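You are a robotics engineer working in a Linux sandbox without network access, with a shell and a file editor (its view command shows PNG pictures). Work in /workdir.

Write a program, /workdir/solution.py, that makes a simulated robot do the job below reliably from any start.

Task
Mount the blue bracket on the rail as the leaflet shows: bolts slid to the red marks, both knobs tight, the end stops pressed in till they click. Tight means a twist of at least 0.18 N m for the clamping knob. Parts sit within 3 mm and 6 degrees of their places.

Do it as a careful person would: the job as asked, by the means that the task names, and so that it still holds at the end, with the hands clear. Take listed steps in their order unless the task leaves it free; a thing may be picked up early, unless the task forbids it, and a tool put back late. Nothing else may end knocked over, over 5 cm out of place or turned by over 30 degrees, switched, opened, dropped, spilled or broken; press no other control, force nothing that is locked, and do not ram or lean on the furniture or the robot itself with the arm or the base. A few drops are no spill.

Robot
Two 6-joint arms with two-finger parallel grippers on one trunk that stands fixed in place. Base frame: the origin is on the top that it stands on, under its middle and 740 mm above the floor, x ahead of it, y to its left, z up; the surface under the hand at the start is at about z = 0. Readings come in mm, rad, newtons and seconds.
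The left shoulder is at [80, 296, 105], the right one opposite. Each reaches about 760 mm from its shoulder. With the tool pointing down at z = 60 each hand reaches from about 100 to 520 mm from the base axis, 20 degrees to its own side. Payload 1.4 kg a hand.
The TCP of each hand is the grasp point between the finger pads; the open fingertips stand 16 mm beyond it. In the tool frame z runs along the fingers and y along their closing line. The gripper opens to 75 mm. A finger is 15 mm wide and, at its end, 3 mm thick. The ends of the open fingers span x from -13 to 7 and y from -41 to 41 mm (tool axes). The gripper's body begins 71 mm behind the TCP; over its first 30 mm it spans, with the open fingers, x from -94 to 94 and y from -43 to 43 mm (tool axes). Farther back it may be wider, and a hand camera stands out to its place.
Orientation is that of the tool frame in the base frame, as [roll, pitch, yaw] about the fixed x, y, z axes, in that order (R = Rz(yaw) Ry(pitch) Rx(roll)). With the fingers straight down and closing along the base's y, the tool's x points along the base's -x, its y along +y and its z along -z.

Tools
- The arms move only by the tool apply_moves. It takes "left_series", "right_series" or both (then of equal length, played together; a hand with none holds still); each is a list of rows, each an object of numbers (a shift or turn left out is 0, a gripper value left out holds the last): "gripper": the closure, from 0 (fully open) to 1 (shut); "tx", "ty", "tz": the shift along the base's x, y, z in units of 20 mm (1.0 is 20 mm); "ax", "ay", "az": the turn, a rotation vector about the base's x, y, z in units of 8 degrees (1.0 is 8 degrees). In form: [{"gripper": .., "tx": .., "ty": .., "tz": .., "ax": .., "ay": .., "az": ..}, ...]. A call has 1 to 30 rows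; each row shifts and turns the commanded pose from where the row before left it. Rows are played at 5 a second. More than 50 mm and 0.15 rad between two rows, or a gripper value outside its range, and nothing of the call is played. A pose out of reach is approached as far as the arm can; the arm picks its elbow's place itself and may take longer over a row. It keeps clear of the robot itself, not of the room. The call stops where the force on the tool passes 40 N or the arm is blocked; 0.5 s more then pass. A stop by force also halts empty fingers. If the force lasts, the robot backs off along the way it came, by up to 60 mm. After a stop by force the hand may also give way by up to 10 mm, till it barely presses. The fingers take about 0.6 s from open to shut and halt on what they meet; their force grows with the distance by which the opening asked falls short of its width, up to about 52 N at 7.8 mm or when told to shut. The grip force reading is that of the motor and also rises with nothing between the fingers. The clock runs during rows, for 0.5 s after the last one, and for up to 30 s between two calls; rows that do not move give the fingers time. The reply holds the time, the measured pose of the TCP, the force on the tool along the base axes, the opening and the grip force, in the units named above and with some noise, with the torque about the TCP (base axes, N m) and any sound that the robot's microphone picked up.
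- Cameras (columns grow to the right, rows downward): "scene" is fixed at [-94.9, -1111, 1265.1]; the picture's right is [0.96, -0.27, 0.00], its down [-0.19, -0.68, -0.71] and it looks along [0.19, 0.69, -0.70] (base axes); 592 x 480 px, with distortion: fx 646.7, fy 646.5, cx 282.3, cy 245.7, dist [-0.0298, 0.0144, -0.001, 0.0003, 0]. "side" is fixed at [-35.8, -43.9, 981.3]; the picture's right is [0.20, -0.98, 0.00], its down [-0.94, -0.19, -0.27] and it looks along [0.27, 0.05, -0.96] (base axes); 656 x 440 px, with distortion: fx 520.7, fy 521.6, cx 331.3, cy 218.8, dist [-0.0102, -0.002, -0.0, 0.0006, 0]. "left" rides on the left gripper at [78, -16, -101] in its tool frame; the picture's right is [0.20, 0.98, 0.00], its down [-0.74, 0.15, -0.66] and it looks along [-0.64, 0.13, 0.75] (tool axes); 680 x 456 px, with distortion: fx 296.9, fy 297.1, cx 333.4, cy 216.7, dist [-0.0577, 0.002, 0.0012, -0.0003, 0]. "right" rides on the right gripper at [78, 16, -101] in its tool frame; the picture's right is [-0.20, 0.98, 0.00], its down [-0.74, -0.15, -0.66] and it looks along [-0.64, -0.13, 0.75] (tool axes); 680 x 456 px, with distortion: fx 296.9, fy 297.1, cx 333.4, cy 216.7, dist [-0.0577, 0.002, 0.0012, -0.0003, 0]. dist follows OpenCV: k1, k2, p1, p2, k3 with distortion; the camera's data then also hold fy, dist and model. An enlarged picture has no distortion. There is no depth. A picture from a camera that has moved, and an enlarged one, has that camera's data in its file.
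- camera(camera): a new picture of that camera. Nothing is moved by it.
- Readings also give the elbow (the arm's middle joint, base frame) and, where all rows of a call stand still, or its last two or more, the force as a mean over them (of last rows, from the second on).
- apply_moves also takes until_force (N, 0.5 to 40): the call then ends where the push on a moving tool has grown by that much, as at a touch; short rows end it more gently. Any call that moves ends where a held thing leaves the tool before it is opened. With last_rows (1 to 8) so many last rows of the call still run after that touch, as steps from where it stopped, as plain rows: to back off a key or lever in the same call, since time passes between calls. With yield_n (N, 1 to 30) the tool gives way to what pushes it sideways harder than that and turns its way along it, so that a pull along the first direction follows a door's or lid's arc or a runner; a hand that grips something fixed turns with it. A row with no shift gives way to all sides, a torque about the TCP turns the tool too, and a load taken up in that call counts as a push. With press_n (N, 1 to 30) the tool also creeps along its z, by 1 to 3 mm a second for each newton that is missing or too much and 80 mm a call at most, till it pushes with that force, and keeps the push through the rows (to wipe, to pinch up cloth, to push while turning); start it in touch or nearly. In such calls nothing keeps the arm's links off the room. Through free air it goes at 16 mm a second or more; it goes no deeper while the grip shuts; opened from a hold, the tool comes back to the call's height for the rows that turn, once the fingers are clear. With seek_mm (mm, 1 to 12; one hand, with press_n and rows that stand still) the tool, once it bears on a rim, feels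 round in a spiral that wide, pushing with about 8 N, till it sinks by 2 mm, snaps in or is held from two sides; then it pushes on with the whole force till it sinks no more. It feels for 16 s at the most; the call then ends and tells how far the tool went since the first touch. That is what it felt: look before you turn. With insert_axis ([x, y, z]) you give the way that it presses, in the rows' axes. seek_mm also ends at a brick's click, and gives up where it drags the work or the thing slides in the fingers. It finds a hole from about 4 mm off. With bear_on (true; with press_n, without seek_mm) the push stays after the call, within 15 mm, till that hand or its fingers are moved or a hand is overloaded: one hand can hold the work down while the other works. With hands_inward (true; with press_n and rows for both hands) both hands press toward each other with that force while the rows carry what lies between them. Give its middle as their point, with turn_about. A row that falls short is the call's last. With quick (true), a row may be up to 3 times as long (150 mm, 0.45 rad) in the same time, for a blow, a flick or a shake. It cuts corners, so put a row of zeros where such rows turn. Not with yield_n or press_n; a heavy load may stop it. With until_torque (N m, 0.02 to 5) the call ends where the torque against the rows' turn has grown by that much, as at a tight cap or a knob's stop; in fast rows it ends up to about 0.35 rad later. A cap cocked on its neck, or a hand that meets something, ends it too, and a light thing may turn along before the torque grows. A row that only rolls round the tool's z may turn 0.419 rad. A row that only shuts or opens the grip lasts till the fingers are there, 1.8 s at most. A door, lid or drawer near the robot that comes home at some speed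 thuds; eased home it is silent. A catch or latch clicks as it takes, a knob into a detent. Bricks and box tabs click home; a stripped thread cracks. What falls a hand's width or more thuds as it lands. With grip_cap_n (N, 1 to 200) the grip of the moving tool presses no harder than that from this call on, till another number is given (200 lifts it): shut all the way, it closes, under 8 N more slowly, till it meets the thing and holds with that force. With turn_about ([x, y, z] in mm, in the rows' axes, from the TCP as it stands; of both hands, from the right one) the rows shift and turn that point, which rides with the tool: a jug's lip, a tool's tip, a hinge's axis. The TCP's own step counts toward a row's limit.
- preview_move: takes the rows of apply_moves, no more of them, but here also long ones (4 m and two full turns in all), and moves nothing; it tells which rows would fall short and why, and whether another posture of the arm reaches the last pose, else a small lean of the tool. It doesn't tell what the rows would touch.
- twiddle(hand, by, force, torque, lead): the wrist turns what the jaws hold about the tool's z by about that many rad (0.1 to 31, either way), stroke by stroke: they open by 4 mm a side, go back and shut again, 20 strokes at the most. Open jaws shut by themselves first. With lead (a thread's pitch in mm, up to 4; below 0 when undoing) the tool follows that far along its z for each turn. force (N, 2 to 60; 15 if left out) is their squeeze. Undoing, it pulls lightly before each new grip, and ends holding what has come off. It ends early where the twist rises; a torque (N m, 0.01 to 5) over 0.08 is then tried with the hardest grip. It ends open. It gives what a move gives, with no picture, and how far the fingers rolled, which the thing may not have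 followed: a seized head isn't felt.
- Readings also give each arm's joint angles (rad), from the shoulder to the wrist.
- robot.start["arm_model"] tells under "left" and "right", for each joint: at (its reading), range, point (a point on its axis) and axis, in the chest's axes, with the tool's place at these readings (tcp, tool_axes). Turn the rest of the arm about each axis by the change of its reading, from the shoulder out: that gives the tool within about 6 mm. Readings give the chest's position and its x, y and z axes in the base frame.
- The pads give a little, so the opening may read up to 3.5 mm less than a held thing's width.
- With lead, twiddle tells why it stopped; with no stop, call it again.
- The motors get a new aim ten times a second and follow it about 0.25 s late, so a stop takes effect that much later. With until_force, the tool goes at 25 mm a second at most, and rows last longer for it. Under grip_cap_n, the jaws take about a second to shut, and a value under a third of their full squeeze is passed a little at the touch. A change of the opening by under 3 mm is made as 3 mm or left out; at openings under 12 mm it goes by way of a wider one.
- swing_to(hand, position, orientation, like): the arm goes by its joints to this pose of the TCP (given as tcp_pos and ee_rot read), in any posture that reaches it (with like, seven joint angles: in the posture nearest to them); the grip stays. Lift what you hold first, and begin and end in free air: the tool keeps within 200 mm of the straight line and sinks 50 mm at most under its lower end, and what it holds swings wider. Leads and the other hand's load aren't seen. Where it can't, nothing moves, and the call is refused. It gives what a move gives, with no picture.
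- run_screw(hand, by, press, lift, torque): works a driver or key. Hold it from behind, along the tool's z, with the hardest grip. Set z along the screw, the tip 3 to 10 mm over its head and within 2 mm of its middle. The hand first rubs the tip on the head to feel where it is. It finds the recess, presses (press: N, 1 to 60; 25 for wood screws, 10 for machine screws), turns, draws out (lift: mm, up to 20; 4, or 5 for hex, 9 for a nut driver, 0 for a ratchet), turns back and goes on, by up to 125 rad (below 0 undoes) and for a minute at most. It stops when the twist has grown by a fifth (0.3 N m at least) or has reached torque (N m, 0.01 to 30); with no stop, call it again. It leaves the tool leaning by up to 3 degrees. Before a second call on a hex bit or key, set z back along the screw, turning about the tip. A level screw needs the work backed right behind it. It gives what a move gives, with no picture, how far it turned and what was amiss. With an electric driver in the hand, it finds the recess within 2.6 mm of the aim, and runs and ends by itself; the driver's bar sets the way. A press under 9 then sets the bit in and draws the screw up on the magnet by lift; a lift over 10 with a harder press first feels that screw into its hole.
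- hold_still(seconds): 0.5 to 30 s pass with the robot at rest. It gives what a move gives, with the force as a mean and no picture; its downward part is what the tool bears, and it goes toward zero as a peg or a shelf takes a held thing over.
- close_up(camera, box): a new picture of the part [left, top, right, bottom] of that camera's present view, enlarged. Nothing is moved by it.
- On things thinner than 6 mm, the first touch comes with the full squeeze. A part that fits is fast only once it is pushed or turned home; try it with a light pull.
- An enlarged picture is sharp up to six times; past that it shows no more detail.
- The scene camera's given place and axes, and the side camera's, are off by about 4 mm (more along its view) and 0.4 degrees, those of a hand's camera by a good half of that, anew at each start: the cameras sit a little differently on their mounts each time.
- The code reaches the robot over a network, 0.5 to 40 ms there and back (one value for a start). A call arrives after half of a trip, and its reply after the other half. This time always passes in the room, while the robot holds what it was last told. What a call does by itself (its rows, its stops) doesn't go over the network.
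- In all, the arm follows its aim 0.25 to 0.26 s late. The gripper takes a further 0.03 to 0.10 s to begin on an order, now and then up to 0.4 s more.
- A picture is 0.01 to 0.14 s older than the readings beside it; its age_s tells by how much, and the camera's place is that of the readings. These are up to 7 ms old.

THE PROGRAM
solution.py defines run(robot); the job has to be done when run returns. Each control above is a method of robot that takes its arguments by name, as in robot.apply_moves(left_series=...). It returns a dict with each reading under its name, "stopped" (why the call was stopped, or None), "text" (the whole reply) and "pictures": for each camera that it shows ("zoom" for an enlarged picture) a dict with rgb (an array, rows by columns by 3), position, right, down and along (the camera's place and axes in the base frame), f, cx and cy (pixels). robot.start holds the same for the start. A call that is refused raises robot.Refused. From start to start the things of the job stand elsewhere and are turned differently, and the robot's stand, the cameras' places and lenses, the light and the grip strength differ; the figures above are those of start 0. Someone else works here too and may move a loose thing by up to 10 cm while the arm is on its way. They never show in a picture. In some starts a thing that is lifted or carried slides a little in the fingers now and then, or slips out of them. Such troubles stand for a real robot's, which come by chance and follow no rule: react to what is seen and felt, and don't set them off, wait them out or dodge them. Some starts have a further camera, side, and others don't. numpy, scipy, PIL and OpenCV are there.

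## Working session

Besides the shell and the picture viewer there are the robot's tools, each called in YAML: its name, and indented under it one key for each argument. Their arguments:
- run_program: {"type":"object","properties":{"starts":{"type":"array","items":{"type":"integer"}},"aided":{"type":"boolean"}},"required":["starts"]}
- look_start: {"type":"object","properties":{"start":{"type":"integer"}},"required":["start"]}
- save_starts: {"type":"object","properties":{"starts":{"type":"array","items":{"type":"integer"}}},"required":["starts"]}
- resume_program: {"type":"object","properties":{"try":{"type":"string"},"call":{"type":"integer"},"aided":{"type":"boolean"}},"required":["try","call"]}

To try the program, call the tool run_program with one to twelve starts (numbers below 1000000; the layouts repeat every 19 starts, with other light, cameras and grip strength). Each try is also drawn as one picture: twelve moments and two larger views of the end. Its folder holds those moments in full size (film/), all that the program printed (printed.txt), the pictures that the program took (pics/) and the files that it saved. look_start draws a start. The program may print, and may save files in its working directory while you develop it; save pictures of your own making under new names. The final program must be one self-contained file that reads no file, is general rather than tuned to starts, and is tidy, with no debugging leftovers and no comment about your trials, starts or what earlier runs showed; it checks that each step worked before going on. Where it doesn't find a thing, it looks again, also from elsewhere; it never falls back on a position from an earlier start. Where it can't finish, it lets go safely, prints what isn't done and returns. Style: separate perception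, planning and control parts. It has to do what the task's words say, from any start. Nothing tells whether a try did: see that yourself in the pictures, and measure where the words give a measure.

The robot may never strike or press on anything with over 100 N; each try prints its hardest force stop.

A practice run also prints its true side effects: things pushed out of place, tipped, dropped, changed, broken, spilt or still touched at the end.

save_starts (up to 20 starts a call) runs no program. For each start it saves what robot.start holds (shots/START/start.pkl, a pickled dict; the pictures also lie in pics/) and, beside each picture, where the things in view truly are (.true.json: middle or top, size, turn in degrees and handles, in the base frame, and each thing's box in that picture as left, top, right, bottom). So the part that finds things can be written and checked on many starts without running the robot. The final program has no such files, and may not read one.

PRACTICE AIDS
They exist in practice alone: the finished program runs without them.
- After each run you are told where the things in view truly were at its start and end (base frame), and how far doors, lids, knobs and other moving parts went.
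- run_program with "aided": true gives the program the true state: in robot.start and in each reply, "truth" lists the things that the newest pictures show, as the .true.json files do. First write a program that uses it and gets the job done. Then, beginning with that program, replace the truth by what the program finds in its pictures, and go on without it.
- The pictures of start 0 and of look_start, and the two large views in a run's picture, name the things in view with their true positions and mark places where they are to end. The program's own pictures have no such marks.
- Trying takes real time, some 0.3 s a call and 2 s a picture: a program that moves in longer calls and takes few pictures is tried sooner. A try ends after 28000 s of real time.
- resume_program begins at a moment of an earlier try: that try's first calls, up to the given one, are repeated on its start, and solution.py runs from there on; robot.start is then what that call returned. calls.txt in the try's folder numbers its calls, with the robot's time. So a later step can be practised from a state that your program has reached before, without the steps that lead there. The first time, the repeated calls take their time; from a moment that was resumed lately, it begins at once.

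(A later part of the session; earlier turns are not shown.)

```bash
cd /workdir && cat src/e_control.py
```

```text
# =============================================================================
# CONTROL: moving the soft arms exactly, gripping, and taking pictures
# =============================================================================

ROW_NAMES = ("tx", "ty", "tz", "ax", "ay", "az")
ROW_UNITS = np.repeat([20.0, 8 * DEG], 3)
DITHER = np.array([1, 1, -1, 1, -1, 1])
SHOULDER = np.eye(6)[1]
SAFE_HEIGHT = 150.0
SLACK = np.array([7, 20, 17, 15, 15, 13]) / 1000   # how far arms of this kind typically trail


class Arm(ArmModel):
    """One arm with its gripper and camera.

    Friction lets each joint trail its command by some slack, so moves lead by that slack
    and the command is then taken back to the middle, where the joint stays put.
    """

    def __init__(self, robot, side):
        self.robot, self.side, self.lens = robot, side, robot.start["pictures"][side]
        super().__init__(Chain(robot.start, side), np.eye(4))
        self.note(robot.start)
        self.mount, self.mount_support = inverse(self.tool) @ stated_pose(self.lens), 0.15
        self.wood = wood_chroma(self.lens)
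        self.command, self.slack = self.reading, SLACK
        self.sag = self.empty_sag = np.zeros(6)
        self.held, self.width = None, 0.0   # the part in the fingers, posed in the tool frame, and its width
        self.shut, self.clicks = False, 0

    def note(self, reply):
        R = Rotation.from_euler("xyz", reply[f"{self.side}_ee_rot"]).as_matrix()
        self.reading = self.nominal.inverse(pose(R, reply[f"{self.side}_tcp_pos"]))
        self.opening = float(reply[f"{self.side}_width"])
        self.wrench = np.r_[reply[f"{self.side}_wrist_force"], reply[f"{self.side}_ft_torque"]]

    def load(self):
        """The bodies that the hand holds."""
        return [(self.held.kind.shape, self.tool @ self.held.pose)] if self.held else []

    def grips(self, width):
        return max(width - 4.5, 1.0) < self.opening < width + 2.5

    def ask(self, control, **arguments):
        try:
            return getattr(self.robot, control)(**arguments)
        except self.robot.Refused as refusal:
            self.command = self.reading
            raise Trouble(f"the robot refused {control}: {refusal}") from refusal

    def send(self, rows, **until):
        """Play rows; tells whether the stop that was asked for has ended them."""
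        for first in range(0, len(rows), 30):
            reply = self.ask("apply_moves", **{f"{self.side}_series": rows[first:first + 30]}, **until)
            self.note(reply)
            self.clicks += any(sound in str(reply.get("heard")) for sound in ("snap", "click"))
            if reply["stopped"] or "out of reach" in reply["text"]:
                self.command, self.sag = self.reading, np.zeros(6)
                if until and "asked" in str(reply["stopped"]):
                    return True
                raise Trouble(f"the {self.side} arm stopped: {reply['stopped'] or 'out of reach'}")
        return False

    def play(self, commands, **until):
        """Send these joint commands, one a row; steps too long for a row are split."""
        if not np.isfinite(commands).all():
            raise Trouble(f"the way is out of the {self.side} arm's reach")
        poses, rows = self.nominal.forward(np.vstack([self.command, commands])), []
        for twist in difference(poses[1:], poses[:-1]):
            parts = int(max(length(twist[:3]) / 48, length(twist[3:]) / 0.145)) + 1
            rows += [dict(zip(ROW_NAMES, map(float, twist / parts / ROW_UNITS)))] * parts
        self.command = np.array(commands[-1])
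        return self.send(rows, **until)

    def resting(self, q):
        """The command under which the joints stay at these true angles without pushing either way."""
        return q - self.offsets - self.sag

    def leading(self, path):
        """Commands that make the joints follow a path of true angles in spite of their friction."""
        link, lead, commands = self.joints, np.zeros(6), []
        for q in path:
            moving = ~(abs(q - link) < 0.001)
            lead = np.where(moving, np.sign(q - link) * self.slack, lead)
            if not commands:
                commands.append(link + lead)
            link = np.where(moving, q, link)
            commands.append(link + lead)
        return list(self.resting(np.array(commands)))

    def follow(self, path):
        commands = self.leading(path)
        self.play(commands + [commands[-1]] * 2 + [self.resting(path[-1])])

    def slide(self, *goals, step=8.0):
        """Move the tool straight from pose to pose, by about `step` mm a row."""
        self.follow(np.vstack([self.line(A, B, step) for A, B in zip((self.tool, *goals), goals)]))

    def sunk(self, q, depth):
        """The posture with the tool so much lower by a turn of the shoulder alone."""
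        rate = (self.chain.forward(q) - self.chain.forward(q + 0.01 * SHOULDER))[2, 3] / 0.01
        return q + np.multiply.outer(depth, SHOULDER) / rate

    def lower(self, depth):
        """Sink by the shoulder alone; friction holds the other joints, so the tool doesn't stray."""
        path = self.sunk(self.joints, np.linspace(0, depth, 2 + int(abs(depth) / 2.5)))
        rest = np.where(SHOULDER, self.resting(path), self.command)
        commands = list(rest + np.sign(depth) * self.slack * SHOULDER)
        self.play(commands + [commands[-1]] * 2 + [rest[-1]])

    def press(self):
        """Push down with the fingertips, ever harder and with a straight wrist, until something clicks."""
        start, clicks, trim = self.joints, self.clicks, np.zeros(6)
        levers = self.levers(start)
        for force in np.linspace(6, HARDEST_PUSH, 9):
            lead = force * levers / STIFFNESS + np.clip(levers / 30, -1, 1) * self.slack
            self.play(np.linspace(self.command, self.resting(start) + lead + trim, 3)[1:])
            trim -= 0.8 * WRIST * (self.joints - start)
            log("press", force, (self.joints - start) * 1000, trim * 1000, self.wrench[:3])
            if self.clicks > clicks:
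                break
        self.play(np.linspace(self.command, self.resting(start), 6)[1:])

    def relax(self):
        """Stop pushing on anything."""
        self.play([self.resting(self.joints)])

    def reach(self, q, tolerance=0.5, tries=6):
        """Go exactly to a posture close by: come to it from one side, again and again, and learn the sag."""
        ramp = [-self.slack - 0.012] * 3 + [self.slack - rest for rest in (0.012, 0.009, 0.006, 0.003, 0, 0, 0)]
        for k in range(tries):
            self.play([*self.resting(q + DITHER * ramp), self.resting(q)])
            off = (self.tool - self.chain.forward(q))[:3, 3]
            gain = np.interp(length(off), (0.5, 2.5), (0.4, 0.9))
            self.sag = np.clip(self.sag + gain * (self.joints - q), -0.07, 0.07)
            log("    reach", np.round(off, 2).tolist(), self.sag * 1000)
            if max(length(off[:2]), abs(off[2]) / 2) < tolerance * (1 + 0.1 * k):
                break

    def line_up(self, tool, height, tolerance):
        """Tell whether lowering the tool by `height` would take it to a pose, and correct the arm if not."""
        q, point = self.sunk(self.chain.inverse(tool), -height), self.held.pose if self.held else shift(z=FINGERTIP)
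        if not np.isfinite(q).all():
            raise Trouble(f"the place is out of the {self.side} arm's reach")
        off = difference(self.chain.forward(q) @ point, self.tool @ point)
        log("aim", off * np.repeat([1, 1000], 3))
        if max(length(off[:2]), abs(off[2]) / 2, 30 * length(off[3:])) < tolerance:
            return True
        if length(off[:3]) > 5:
            self.slide(self.chain.forward(q))
        self.reach(q, 0.7 * tolerance)
        return False

    def swivel(self, place, grasp, start, end):
        """Take the tool, in a grasp, round the z of a place from one angle to another."""
        if abs(end - start) > 0.1:
            self.follow(self.chain.inverse(place @ turn(Z, spaced(start, end, 0.13)) @ grasp))

    def sweep(self, corners):
        """Follow the corners of a way through free air, easing in and out."""
        dense = np.vstack([np.linspace(a, b, 20) for a, b in zip(corners, corners[1:])])
        tools = self.chain.forward(dense)
        steps = difference(tools[1:], tools[:-1])
        size = np.r_[0, np.cumsum(np.maximum(length(steps[:, :3]) / 36, length(steps[:, 3:]) / 0.125) + 1e-9)]
        rows = np.arange(int(size[-1]) + 3)
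        speed = np.minimum(np.minimum(rows, rows[::-1]) * 0.4 + 0.25, 1)
        at = np.cumsum(speed) / speed.sum() * size[-1]
        self.follow(np.column_stack([np.interp(at, size, column) for column in dense.T]))
        if abs(self.joints - corners[-1]).max() > 0.09:
            raise Trouble(f"the {self.side} arm fell short")

    def travel(self, goal, bodies):
        """Go to a posture by a way that keeps the arm and its load clear of the bodies."""
        load = None if self.held is None else transform(self.held.pose, self.held.kind.shape.corners)
        way = self.path(self.joints, goal, self.opening, bodies, load)
        if way is None:
            raise Trouble(f"no clear way for the {self.side} arm")
        self.sweep(way)

    def feel_slack(self):
        """Rock all joints past their friction, in free air, to learn its size and the middle."""
        middle, swings, ends = self.command, np.array([0.045, -0.04, 0.05, -0.05, 0.04, -0.045]), []
        for swing in swings:
            self.play(np.linspace(self.command, middle + swing * DITHER, 7)[1:])
            ends.append(self.command - self.reading)
        self.slack = (SLACK + np.clip(DITHER * (np.sign(swings) @ ends) / len(swings), 0, 0.06)) / 2
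        self.command, self.sag = self.command - np.mean(ends, 0), np.zeros(6)
        self.follow([self.joints])

    def regain(self):
        """After a mishap the command is in doubt: rise into free air and feel for it there."""
        for _ in range(6):
            if self.tool[2, 3] > SAFE_HEIGHT:
                break
            self.command = self.resting(self.joints)
            self.follow(self.sunk(self.joints, -np.linspace(5, 30, 6)))
        self.feel_slack()

    def grip(self, opening):
        self.shut = opening == 0
        self.send([{"gripper": float(np.clip(1 - opening / FULL_OPENING, 0, 1))}])

    def look(self, points=None):
        """A view from the hand's camera; an enlarged one if points are given that it has to show."""
        camera = self.tool @ self.mount
        if points is None:
            picture = self.ask("camera", camera=self.side)["pictures"][self.side]
        else:
            picture = self.ask("close_up", camera=self.side, box=self.frame(camera, points))["pictures"]["zoom"]
        hand = [(make_fingers(round(self.opening, 1)), self.tool), (PALM, self.tool)]
        return View(picture, camera, self.wood, hand)

    def frame(self, camera, points):
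        """The box of the camera's picture that holds these points."""
        lens = Lens(self.lens, camera)
        slopes = np.clip((lens.project(points) - lens.middle) / lens.focal, -1.3, 1.3)
        bent = 1 + (0 if self.lens.get("dist") is None else self.lens["dist"][0]) * (slopes ** 2).sum(1, keepdims=True)
        pixels = np.clip(slopes * bent * lens.focal + lens.middle, 0, lens.size)
        half = lens.size * np.clip((np.ptp(pixels, axis=0) / lens.size).max(), 1 / 6, 1) / 2
        middle = np.clip((pixels.min(0) + pixels.max(0)) / 2, half, lens.size - half)
        return [int(v) for v in (*(middle - half), *(middle + half))]

    def find_fingers(self):
        """Correct the camera's place on the hand by where it sees the fingers, if it sees them better."""
        fingers = make_fingers(round(self.opening, 1), 0, 4)
        view = self.look(transform(self.tool, np.vstack([fingers.corners, [(0, 0, 30)]])))
        view.hand = []
        rest = [(make_fingers(round(self.opening, 1), 4), self.tool)]
        found = fit(fingers, self.tool, [view], rest, (2, 2, 3, 0.002, 0.002, 0.002), view.pose, (24, 14, 8, 4, 3))
        if found.support > self.mount_support:
            self.mount, self.mount_support = inverse(found.pose) @ view.pose, found.support


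def calibrate(arms, sightings, rail):
    """Fit each arm's joint offsets, stand and flange to sightings of the rail.

    A sighting holds the arm, its joint readings and the rail's pose in the camera's frame.
    Returns the rail's pose and the typical misfit in mm.
    """
    spreads = np.r_[0.015, 0.015, 0.015, 0.05, 0.04, 0.05, [20] * 3, 0.015, 0.015, 0.002, [1.2] * 3, [0.005] * 3]
    top = shift(z=RAIL_TOP)

    def unpack(x):
        tweaks = x[3:].reshape(len(arms), -1) * spreads
        chains = [arm.nominal.corrected(nudged(arm.nominal.home, tweak[6:12]) @ inverse(arm.nominal.home),
                                        nudged(np.eye(4), tweak[12:])) for arm, tweak in zip(arms, tweaks)]
        return shift(*x[:2]) @ turn(Z, x[2]), chains, tweaks[:, :6]

    def misfit(x):
        flat, chains, offsets = unpack(x)
        seen, read = [], []
        for arm, chain, offset in zip(arms, chains, offsets):
            read.append((chain.forward(chain.at + offset) - arm.nominal.home)[:3, 3] / 2.5)
            own = [(reading, found) for by, reading, found in sightings if by is arm]
            if own:
                readings, found = map(np.array, zip(*own))
                seen.append(difference(chain.forward(readings + offset) @ arm.mount @ found @ top, flat @ top))
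        return np.concatenate([(np.vstack(seen) / np.repeat([0.8, 0.005], 3)).ravel(), *read, x[3:]])

    guess = np.r_[rail[:2, 3], heading(rail[:3, 0]), np.zeros(len(arms) * len(spreads))]
    best = least_squares(misfit, guess, loss="soft_l1", f_scale=2.0, x_scale="jac", ftol=1e-4)
    flat, chains, offsets = unpack(best.x)
    for arm, chain, offset in zip(arms, chains, offsets):
        arm.chain, arm.offsets = chain, offset
    return flat, 0.8 * np.percentile(length(best.fun[:6 * len(sightings)].reshape(-1, 6)[:, :3]), 80)
```

```bash
cd /workdir && cat src/g_job.py
```

```text
HELD_SPREAD = (1.2, 0.5, 1.2, 0.012, 0.025, 0.05)
SLIPPED_SPREAD = (3, 1, 4, 0.04, 0.2, 0.15)
SEATED_SPREADS = {BOLT: (2, 0.4, 0.2, 0.005, 0.005, 0.05), BRACKET: (2, 1, 0.5, 0.01, 0.01, 0.03),
                  WASHER: (2, 1, 1, 0.02, 0.02, 0.01), KNOB: (2, 0.6, 1, 0.01, 0.01, 0.1),
                  STOP: (2, 0.5, 1, 0.015, 0.015, 0.04)}


class Handler(Surveyor):
    """Takes parts, keeps track of them in the fingers and brings them to poses on the rail."""

    def __init__(self, robot):
        super().__init__(robot)
        self.lost = []     # parts that are no longer where they were
        self.failed = []   # transfers that were begun and not finished

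    def fetch(self, part, ends):
        """Take a part in the way that suits its next move; returns that plan."""
        scene, liked = self.scene, []
        try:
            for _ in range(6):
                transfer = plan_transfer(scene, self.arms, part, ends, [(old, 3) for old in self.failed] + liked)
                arm, hover = transfer.arm, moved(part.pose @ transfer.grasp, RAISE * Z)
                off = difference(hover, arm.tool)
                log("plan", part.kind.name, arm.side, "%.1f" % transfer.cost, "end", transfer.end, "lean %.0f" % (angle_between(hover[:3, 2], -Z) / DEG), hover[:3, 3], None if transfer.relay is None else transfer.relay[:3, 3])
                if liked and arm is self.active and length(off[:3]) < 10 and length(off[3:]) < 0.25:
                    self.failed.append(transfer)
                    self.take(transfer, part)
                    return transfer
                self.hover(arm, hover, transfer.width + SPARE_OPENING)
                self.refresh(arm, part)
                liked = [(transfer, -1.5)]
            raise Trouble(f"the {part.kind.name} isn't seen clearly")
        except Trouble:
            if part in scene.loose:
                scene.loose.remove(part)
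                self.lost.append(part)
            raise

    def hover(self, arm, tool, opening):
        self.use(arm)
        arm.grip(opening)
        arm.travel(arm.chain.inverse(tool), self.scene.obstacles(arm))

    def refresh(self, arm, part):
        """Renew a loose part's pose from a close look."""
        kind, others = part.kind, self.scene.standing([part, *self.scene.boards])
        view = arm.look(around(part.centre, 1.2 * kind.shape.radius + 6))
        found = max(sight(kind, part.pose, [view], others, LOOSE_SPREAD, reach=4),
                    locate(kind, [view], others, np.r_[part.centre[:2], part.bottom], 20, LOOSE_SPREAD),
                    key=lambda s: s.score)
        if found.score < FAIR:
            raise Trouble(f"the {kind.name} isn't where it was")
        part.pose = nearest_alike(kind, settled(kind, found, view, others).pose, part.pose)

    def take(self, transfer, part):
        arm, grasp = transfer.arm, part.pose @ transfer.grasp
        arm.grip(transfer.width + SPARE_OPENING)
        arm.slide(moved(grasp, 25 * Z), grasp)
        arm.reach(arm.chain.inverse(grasp), 0.9, 4)
        log("at grasp", difference(arm.tool, grasp) * np.repeat([1, 1000], 3))
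        self.grasp(arm, part.kind, inverse(transfer.grasp), transfer.width)
        self.scene.loose.remove(part)
        lifted = moved(arm.tool, RAISE * Z)
        arm.slide(lifted, step=5)
        arm.reach(arm.chain.inverse(lifted), 2, 2)
        self.see_held(arm)

    def grasp(self, arm, kind, in_hand, width):
        arm.grip(0)
        log("width", arm.opening, width)
        if not arm.grips(width):
            raise Trouble(f"the fingers missed the {kind.name}")
        arm.held, arm.width, arm.empty_sag = Thing(kind, in_hand), width, arm.sag

    def see_held(self, arm, others=()):
        """Renew the held part's pose in the fingers, where it may have slid."""
        kind, T, pads = arm.held.kind, arm.tool @ arm.held.pose, arm.tool @ shift(z=10)
        if not arm.grips(arm.width):
            raise Trouble(f"the {kind.name} has slipped")
        view = arm.look(around(transform(T, kind.shape.centre), kind.shape.radius + 8))
        found = sight(kind, T, [view], others, HELD_SPREAD, pads)
        if found.support < 0.45 or found.strain > 6:
            starts = [pads @ shift(z=z) @ turn(Y, tilt) @ inverse(pads) @ T for z, tilt in grid((0, 5), (-0.25, 0, 0.25))]
            slid = max((sight(kind, start, [view], others, SLIPPED_SPREAD, pads, 5) for start in starts),
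                       key=lambda s: s.score)
            found = slid if slid.score > found.score + 0.06 else found
        log("held", "%.2f" % found.score, difference(inverse(arm.tool) @ found.pose, arm.held.pose) * np.repeat([1, 1000], 3))
        if found.score < 0.35:
            raise Trouble(f"the {kind.name} isn't seen in the fingers")
        arm.held.pose = inverse(arm.tool) @ found.pose

    def release(self, arm):
        arm.sag = arm.empty_sag
        arm.relax()
        arm.grip(arm.opening + 8)
        arm.held = None

    def rise(self, arm):
        arm.slide(moved(arm.tool, RAISE * Z), step=5)

    def set_down(self, arm, tool):
        """Leave the held part on the table, with the tool at about this pose."""
        held, tips = arm.held, transform(tool, both_fingers(arm.opening + 8))
        tool = moved(tool, -min(Thing(held.kind, tool @ held.pose).bottom, tips[:, 2].min()) * Z)
        above = arm.chain.inverse(moved(tool, RAISE * Z))
        arm.travel(above, self.scene.obstacles(arm))
        arm.reach(above, 2, 2)
        arm.slide(arm.chain.forward(arm.sunk(arm.chain.inverse(tool), -6)), step=5)
        arm.lower(9)
        part = Thing(held.kind, arm.tool @ held.pose)
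        self.release(arm)
        self.lost.append(part)
        self.rise(arm)
        self.refresh(arm, part)
        self.scene.loose.append(self.lost.pop())

    def see_rail(self, arm):
        """The rail's pose as this arm sees it now."""
        scene = self.scene
        found = sight(RAIL, scene.rail, [arm.look()], scene.on_rail() + arm.load(), (2, 2, 2, 0.008, 0.008, 0.01), reach=4)
        if found.support < 0.3:
            raise Trouble("the rail isn't where it was")
        return found.pose

    def see_mounted(self, arm, kind, end):
        """Renew the pose of a part on the rail; returns the rail's pose."""
        scene, rail = self.scene, self.see_rail(arm)
        T = rail @ scene.mounted[kind, end]
        view = arm.look(around(transform(T, kind.shape.centre), kind.shape.radius + 8))
        others = [(RAIL.shape, rail)] + scene.on_rail(rail, [(kind, end)]) + arm.load()
        found = sight(kind, T, [view], others, SEATED_SPREADS[kind], pose(rail[:3, :3], T[:3, 3]), 3)
        log("mounted", kind.name, end, "%.2f" % found.score, difference(inverse(rail) @ found.pose, place_of(kind, end)) * np.repeat([1, 1000], 3))
        if found.score < (0.28 if kind is BOLT else FAIR) or found.strain > 30:
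            raise Trouble(f"the {kind.name} isn't seen on the rail")
        scene.mounted[kind, end] = inverse(rail) @ found.pose
        return rail

    def confirm(self, kind, end):
        """See that a part sits on the rail, if need be from other sides; else it counts as lost."""
        scene, arm = self.scene, self.active
        part = Thing(kind, scene.rail @ scene.mounted[kind, end])
        for rank in (None, 0, 15, 30):
            if length(arm.tool[:3, 3] - part.centre) < 80 if rank is None else self.view_from(arm, part.centre, 170, rank=rank):
                with suppress(Trouble):
                    self.see_mounted(arm, kind, end)
                    return
        if kind not in (BOLT, KNOB):
            del scene.mounted[kind, end]
            self.lost.append(part)
        raise Trouble(f"the {kind.name} doesn't sit on the rail")

    def carry(self, arm, end):
        """Bring the held part over the start of its route, turned in the handiest of its alike ways."""
        held, bodies = arm.held, self.scene.obstacles(arm)
        route = self.scene.rail @ route_of(held.kind, end)
        costs = route_costs(arm, held.kind, route, inverse(held.pose)[None], arm.width, bodies)[:, 0]
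        if not np.isfinite(costs.min()):
            raise Trouble(f"the {held.kind.name} can't be brought to its place in this grasp")
        held.pose = held.pose @ inverse(held.kind.alike()[costs.argmin()])
        q = arm.chain.inverse(route[0] @ inverse(held.pose))
        arm.travel(q, bodies)
        arm.reach(q, 2, 2)

    def aim(self, arm, goal, height, tolerance):
        """Hold the part so that lowering it by `height` takes it to a goal in the rail's frame."""
        for k in range(8):
            self.see_held(arm)
            rail = self.see_rail(arm)
            if arm.line_up(rail @ goal @ inverse(arm.held.pose), height, tolerance * (1 + 0.15 * k)):
                return rail
        raise Trouble(f"the {arm.held.kind.name} can't be held steady over its place")

    def meet(self, arm, kind, end, grasp, height, tolerance):
        """Hold the empty hand so that lowering it by `height` takes it to a grasp of a part on the rail."""
        for k in range(8):
            rail = self.see_mounted(arm, kind, end)
            place = pose(p=self.scene.mounted[kind, end][:3, 3])
            if arm.line_up(rail @ place @ grasp, height, tolerance * (1 + 0.15 * k)):
                return rail
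        raise Trouble(f"the hand can't be held steady over the {kind.name}")

    def held_on(self, arm, rail):
        """The held part's pose in the rail's frame."""
        return inverse(rail) @ arm.tool @ arm.held.pose

    def slide_held(self, arm, rail, *goals):
        arm.slide(*[rail @ goal @ inverse(arm.held.pose) for goal in goals], step=3)
        log("slid", difference(self.held_on(arm, rail), goals[-1]) * np.repeat([1, 1000], 3), arm.wrench[:3])

    def leave(self, arm, end, rail, height=None):
        """Let go of the held part on the rail."""
        kind, held = arm.held.kind, flattened(self.held_on(arm, rail))
        height = place_of(kind, end)[2, 3] if height is None else height
        self.scene.mounted[kind, end] = moved(held, (0, -held[1, 3], height))
        self.release(arm)
        self.rise(arm)


TIGHT = 0.38          # N m, about twice what is asked for, as the twist is only reckoned
MOST_STROKES = 80


class Fitter(Handler):
    """Mounts the parts and makes them fast."""

    def __init__(self, robot):
        super().__init__(robot)
        self.clicked = set()   # the ends whose stops have clicked

    def mount_bolt(self, arm, end):
        """Set the bolt on the end block, head across the rail, and slide it along the slot."""
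        landing = shift(end * LANDING, 0, SLOT_FLOOR)
        for _ in range(3):
            rail = self.aim(arm, landing, 5, 1.0)
            arm.lower(6)
            self.slide_held(arm, rail, *[shift(end * x, 0, SLOT_FLOOR - 0.7) for x in (SLOT_END + 8, SLOT_END - 12)])
            if end * self.held_on(arm, rail)[0, 3] < SLOT_END - 6:
                self.slide_home(arm, end, rail)
                return
            self.slide_held(arm, rail, landing, moved(landing, 6 * Z))
        raise Trouble("the bolt doesn't enter the slot")

    def slide_home(self, arm, end, rail):
        """Slide the held part along the rail to its place and leave it there."""
        goal = moved(place_of(arm.held.kind, end), -0.7 * Z)
        try:
            self.slide_held(arm, rail, goal)
            for _ in range(3):
                rail = self.see_rail(arm)
                self.see_held(arm, [(RAIL.shape, rail)] + self.scene.on_rail(rail))
                short = (goal - self.held_on(arm, rail))[0, 3]
                log("short", short)
                if abs(short) < 0.7:
                    break
                self.slide_held(arm, rail, goal)
        finally:
            self.leave(arm, end, rail)

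    def adjust(self, kind, end):
        """Take hold of a part that is a little off its place and slide it there."""
        scene = self.scene
        arm, grasp, width = plan_slide(scene, self.arms, kind, end)
        self.hover(arm, moved(scene.rail @ scene.mounted[kind, end] @ grasp, RAISE * Z), width + SPARE_OPENING)
        rail = self.meet(arm, kind, end, grasp, 16, 1.2)
        arm.lower(16)
        self.grasp(arm, kind, inverse(grasp), width)
        del scene.mounted[kind, end]
        self.slide_home(arm, end, rail)

    def enter(self, arm, mouth, tolerance):
        """Lower the held part past the pose where it meets what it fits on; returns the rail's pose."""
        for k in range(7):
            aside = (k > 1) * 1.2 * np.array([np.cos(2.5 * k), np.sin(2.5 * k), 0])
            rail = self.aim(arm, moved(mouth, aside - 2 * Z), 6, tolerance)
            arm.lower(12)
            log("entered", self.held_on(arm, rail)[:3, 3] - mouth[:3, 3])
            if self.held_on(arm, rail)[2, 3] < mouth[2, 3] - 4:
                return rail
            arm.lower(-8)
        raise Trouble(f"the {arm.held.kind.name} doesn't go on")

    def bolt_tip(self, arm, end):
        self.see_mounted(arm, BOLT, end)
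        return transform(self.scene.mounted[BOLT, end], BOLT_LENGTH * Z) * (1, 0.5, 1)

    def mount_bracket(self, arm, end):
        place = place_of(BRACKET, end)
        rail = self.enter(arm, shift(z=SLOT_FLOOR + BOLT_LENGTH), 0.8)
        self.slide_held(arm, rail, moved(place, 3 * Z))
        rail = self.aim(arm, place, 3, 0.8)
        arm.lower(9)
        log("lowered", self.held_on(arm, rail)[:3, 3])
        self.leave(arm, end, rail)

    def mount_washer(self, arm, end):
        rail = self.enter(arm, pose(p=self.bolt_tip(arm, end)), 0.5)
        self.leave(arm, end, rail)

    def mount_stop(self, arm, end):
        place = place_of(STOP, end)
        for _ in range(4):
            rail, clicks = self.aim(arm, moved(place, (TAB - 2) * Z), 6, 0.6), arm.clicks
            arm.lower(13)
            log("lowered", self.held_on(arm, rail)[:3, 3])
            if arm.clicks > clicks or self.held_on(arm, rail)[2, 3] < RAIL_TOP + 2.5:
                self.leave(arm, end, rail)
                if arm.clicks > clicks:
                    self.clicked.add(end)
                return
            arm.lower(-10)
        raise Trouble("the end stop doesn't enter the slot")

    def mount_knob(self, arm, end):
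        """Set the knob on its bolt and turn it until a light pull shows that the thread has taken."""
        scene, grasp = self.scene, inverse(arm.held.pose)
        tip, bodies = self.bolt_tip(arm, end), scene.obstacles(arm)
        _, (first, last) = plan_stroke(arm, scene.rail @ pose(p=tip - 4 * Z), grasp, bodies)
        for _ in range(4):
            arm.travel(arm.chain.inverse(scene.rail @ pose(p=tip + 20 * Z) @ turn(Z, first) @ grasp), bodies)
            rail = self.aim(arm, pose(p=tip - Z) @ turn(Z, first), 5, 0.6)
            arm.lower(10)
            log("lowered", self.held_on(arm, rail)[:3, 3], first / DEG, last / DEG)
            taken = True
            try:
                arm.swivel(rail @ pose(p=tip - 5 * Z), inverse(arm.held.pose), first, last)
                log("turned", self.held_on(arm, rail)[:3, 3])
                arm.lower(-9)
                log("pulled", self.held_on(arm, rail)[:3, 3])
                taken = self.held_on(arm, rail)[2, 3] < tip[2] + 2.5
            finally:
                if taken:
                    self.leave(arm, end, rail, tip[2] - 2.5)
            if taken:
                return
            self.rise(arm)
            tip = self.bolt_tip(arm, end)
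        raise Trouble("the knob doesn't take on its bolt")

    def tighten(self, end):
        """Run a knob down stroke by stroke; where it gets tight off its mark, ease it and bring it there."""
        scene, mark = self.scene, end * MARK
        arm, (first, last) = plan_turning(scene, self.arms, end)
        log("turning", arm.side, first / DEG, last / DEG)
        grasp = turn(Z, first) @ TURNING_GRASP
        self.hover(arm, moved(scene.rail @ pose(p=scene.mounted[KNOB, end][:3, 3]) @ grasp, RAISE * Z), TURNING_OPENING)
        self.meet(arm, KNOB, end, grasp, 15, 1.0)
        arm.lower(15)
        screw, allowed = Screwing(angle=first), 1.3
        for _ in range(MOST_STROKES):
            self.stroke(arm, end, screw, *((last, first) if screw.tight else (first, last)))
            if screw.tight:
                self.see_mounted(arm, KNOB, end)
                if abs(scene.mounted[KNOB, end][0, 3] - mark) < allowed:
                    self.rise(arm)
                    return
                allowed += 0.25
        raise Trouble("the knob doesn't get tight")

    def stroke(self, arm, end, screw, start, finish):
        """Take the knob at one angle and turn it towards another, keeping it at its mark."""
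        scene = self.scene
        arm.swivel(scene.rail @ pose(p=scene.mounted[KNOB, end][:3, 3]), TURNING_GRASP, screw.angle, start)
        rail = self.meet(arm, KNOB, end, turn(Z, start) @ TURNING_GRASP, 0, 1.8)
        knob, in_hand = scene.mounted[KNOB, end], inverse(TURNING_GRASP)
        screw.learn(knob[0, 3])
        in_hand[0, 3] = (inverse(arm.tool) @ rail @ knob)[0, 3]
        self.grasp(arm, KNOB, in_hand, 31)
        seat, trim = place_of(KNOB, end)[2, 3], 0.0
        screw.gentle |= knob[2, 3] < seat + 1
        screw.angle, screw.tight = start, False
        try:
            for angle in spaced(start, finish, 0.1 if screw.gentle else 0.55):
                turns = spaced(screw.angle, angle, 0.11)
                aims = end * MARK + screw.bias * (turns - start)
                path = rail @ pose(p=np.outer(aims + trim, X) + knob[2, 3] * Z) @ turn(Z, turns) @ inverse(in_hand)
                limit = {} if screw.gentle else {"until_torque": 0.25}
                stopped = arm.play(arm.leading(arm.chain.inverse(path)), **limit)
                now = self.held_on(arm, rail)
                screw.angle = angle + wrapped(heading(now[:3, 0]) - angle)
                trim = np.clip(trim - 0.5 * (now[0, 3] - aims[-1]), -2.5, 2.5)
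                screw.feel(arm.wrench[5], finish < start, stopped)
                log("  turn", "%.0f" % ((screw.angle - start) / DEG), np.round(now[:3, 3] - (end * MARK, 0, 0), 1).tolist(), "aim %.1f trim %.1f twist %.2f" % (aims[-1] - end * MARK, trim, arm.wrench[5]), arm.opening)
                if stopped or screw.tight:
                    break
        finally:
            turned, felt = screw.angle - start, self.held_on(arm, rail)[0, 3]
            screw.last = turned, felt
            height = max(knob[2, 3] + PITCH * turned / (2 * np.pi), seat)
            scene.mounted[KNOB, end] = shift(felt - screw.bias * turned, 0, height) @ flattened(pose(knob[:3, :3])) @ turn(Z, turned)
            arm.relax()
            arm.grip(TURNING_OPENING)
            arm.held = None

    def press_in(self, end, attempt):
        """Press an end stop down with the shut fingertips until it clicks."""
        scene = self.scene
        plans = plan_presses(scene, self.arms, end)
        if not plans:
            raise Trouble("no way to press the end stop")
        arm, tool = plans[7 * attempt % len(plans)]
        self.hover(arm, moved(scene.rail @ place_of(STOP, end) @ tool, RAISE * Z), 0)
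        self.meet(arm, STOP, end, tool, 6, 1.0)
        clicks = arm.clicks
        try:
            arm.lower(7)
            arm.press()
        finally:
            if arm.clicks > clicks:
                self.clicked.add(end)
        self.rise(arm)
        if end not in self.clicked:
            raise Trouble("the end stop didn't click")


@dataclass
class Screwing:
    """What is learnt in the strokes that run a knob down."""
    angle: float                # where the hand stands
    bias: float = 0.0           # how far the readings stray along the rail, per rad of a stroke
    last: tuple = (0.0, 0.0)    # the last stroke's turn, and where it left the knob by the readings
    gentle: bool = False
    tight: bool = False
    idle: tuple = (0.1,)        # the twists that were felt while the knob ran freely
    twist: float = 0.0

    def learn(self, seen):
        turned, felt = self.last
        if abs(turned) > 0.7:
            self.bias = np.clip(self.bias + 0.4 * ((felt - seen) / turned - self.bias), -2.5, 2.5)

    def feel(self, twist, forward, stopped):
        if not self.gentle and not stopped:
            self.idle += (twist,)
        before, self.twist = self.twist, twist - np.median(self.idle)
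        self.tight = forward and self.gentle and self.twist > TIGHT and before > TIGHT / 2
        self.gentle |= stopped


STEPS = ((BOLT, SIDES), (BRACKET, (0,)), (WASHER, SIDES), (KNOB, SIDES), (STOP, SIDES))
MOST_STEPS, MOST_TROUBLES = 120, 25


class Job(Fitter):
    """Goes through the leaflet's steps in their order, and gets over mishaps."""

    def __init__(self, robot):
        super().__init__(robot)
        self.preparations = [self.wake, self.calibrate_arms, self.find_leaflet, self.find_things]
        self.done, self.attempts, self.troubled = set(), Counter(), False

    def undone(self):
        return [(kind, end) for kind, ends in STEPS for end in ends if (kind, end) not in self.done]

    def work(self):
        troubles = 0
        for _ in range(MOST_STEPS):
            if not self.undone() or troubles > MOST_TROUBLES:
                return
            try:
                self.step()
            except Trouble as trouble:
                print("Trouble:", trouble)
                log("TROUBLE", trouble)
                troubles, self.troubled = troubles + 1, True

    def step(self):
        mark(self)
        if self.troubled:
            self.recover()
        elif self.preparations:
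            self.preparations[0]()
            del self.preparations[0]
        else:
            kind = self.undone()[0][0]
            ends = [end for other, end in self.undone() if other is kind]
            begun = [end for end in ends if (kind, end) in self.scene.mounted]
            if begun:
                self.finish(kind, begun[0])
            else:
                self.bring(kind, ends)

    def bring(self, kind, ends):
        """Move a loose part to the rail, or first to where it can be taken better."""
        hand = self.active.tool[:3, 3]
        parts = [part for part in self.scene.loose if part.kind is kind]
        if not parts:
            self.lost.append(Thing(kind, pose(p=hand)))
            raise Trouble(f"no {kind.name} was found")
        transfer = self.fetch(min(parts, key=lambda part: length(part.centre - hand)), ends)
        if transfer.relay is not None:
            self.set_down(transfer.arm, transfer.relay)
        else:
            mount = {BOLT: self.mount_bolt, BRACKET: self.mount_bracket, WASHER: self.mount_washer,
                     KNOB: self.mount_knob, STOP: self.mount_stop}[kind]
            self.carry(transfer.arm, transfer.end)
            mount(transfer.arm, transfer.end)
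        self.failed.clear()

    def finish(self, kind, end):
        """Check a part that has been put on the rail, and move it to its place or make it fast."""
        self.confirm(kind, end)
        attempt = self.attempts[kind, end]
        self.attempts[kind, end] += 1
        off = abs((self.scene.mounted[kind, end] - place_of(kind, end))[0, 3])
        loose_stop = kind is STOP and end not in self.clicked
        if (kind in (BOLT, BRACKET) or loose_stop) and off > min(1.4 + 0.4 * attempt, 2.6):
            self.adjust(kind, end)
        elif loose_stop:
            self.press_in(end, attempt)
        else:
            if kind is KNOB:
                self.tighten(end)
            self.done.add((kind, end))
            log("DONE", kind.name, end)

    def recover(self):
        """Get the hand clear and empty, then look for what may have moved."""
        scene, arm = self.scene, self.active or self.arms[0]
        if arm.held and arm.opening < 1:
            self.lost.append(Thing(arm.held.kind, arm.tool @ arm.held.pose))
            arm.held = None
        if arm.shut and not arm.held:
            arm.grip(arm.opening + 8)
        arm.regain()
        if arm.held:
            self.set_down(arm, plan_set_down(scene, self.arms, arm))
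            arm.regain()
        if not self.preparations:
            self.check_rail()
        while self.lost:
            if self.missing(self.lost[-1].kind):
                self.search(self.lost[-1].kind, self.lost[-1].centre)
            self.lost.pop()
        self.troubled = False

    def stand_clear(self):
        """Set down what is still held and take the hands away from the work."""
        self.lost.clear()
        if self.troubled:
            with suppress(Trouble):
                self.recover()
        for arm in self.arms:
            with suppress(Trouble):
                if arm.held:
                    below = Thing(arm.held.kind, arm.tool @ arm.held.pose)
                    arm.slide(moved(arm.tool, (self.scene.level(below.centre) - below.bottom) * Z))
                    self.release(arm)
                    self.rise(arm)
            with suppress(Trouble):
                self.park(arm)


def run(robot):
    job = Job(robot)
    job.work()
    job.stand_clear()
    for kind, end in job.undone():
        print("Not done:", kind.name, {-1: "at the rail's first end", 0: "", 1: "at the rail's second end"}[end])
    if not job.undone():
        print("The bracket is mounted: both knobs are tight and both end stops have clicked.")
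```

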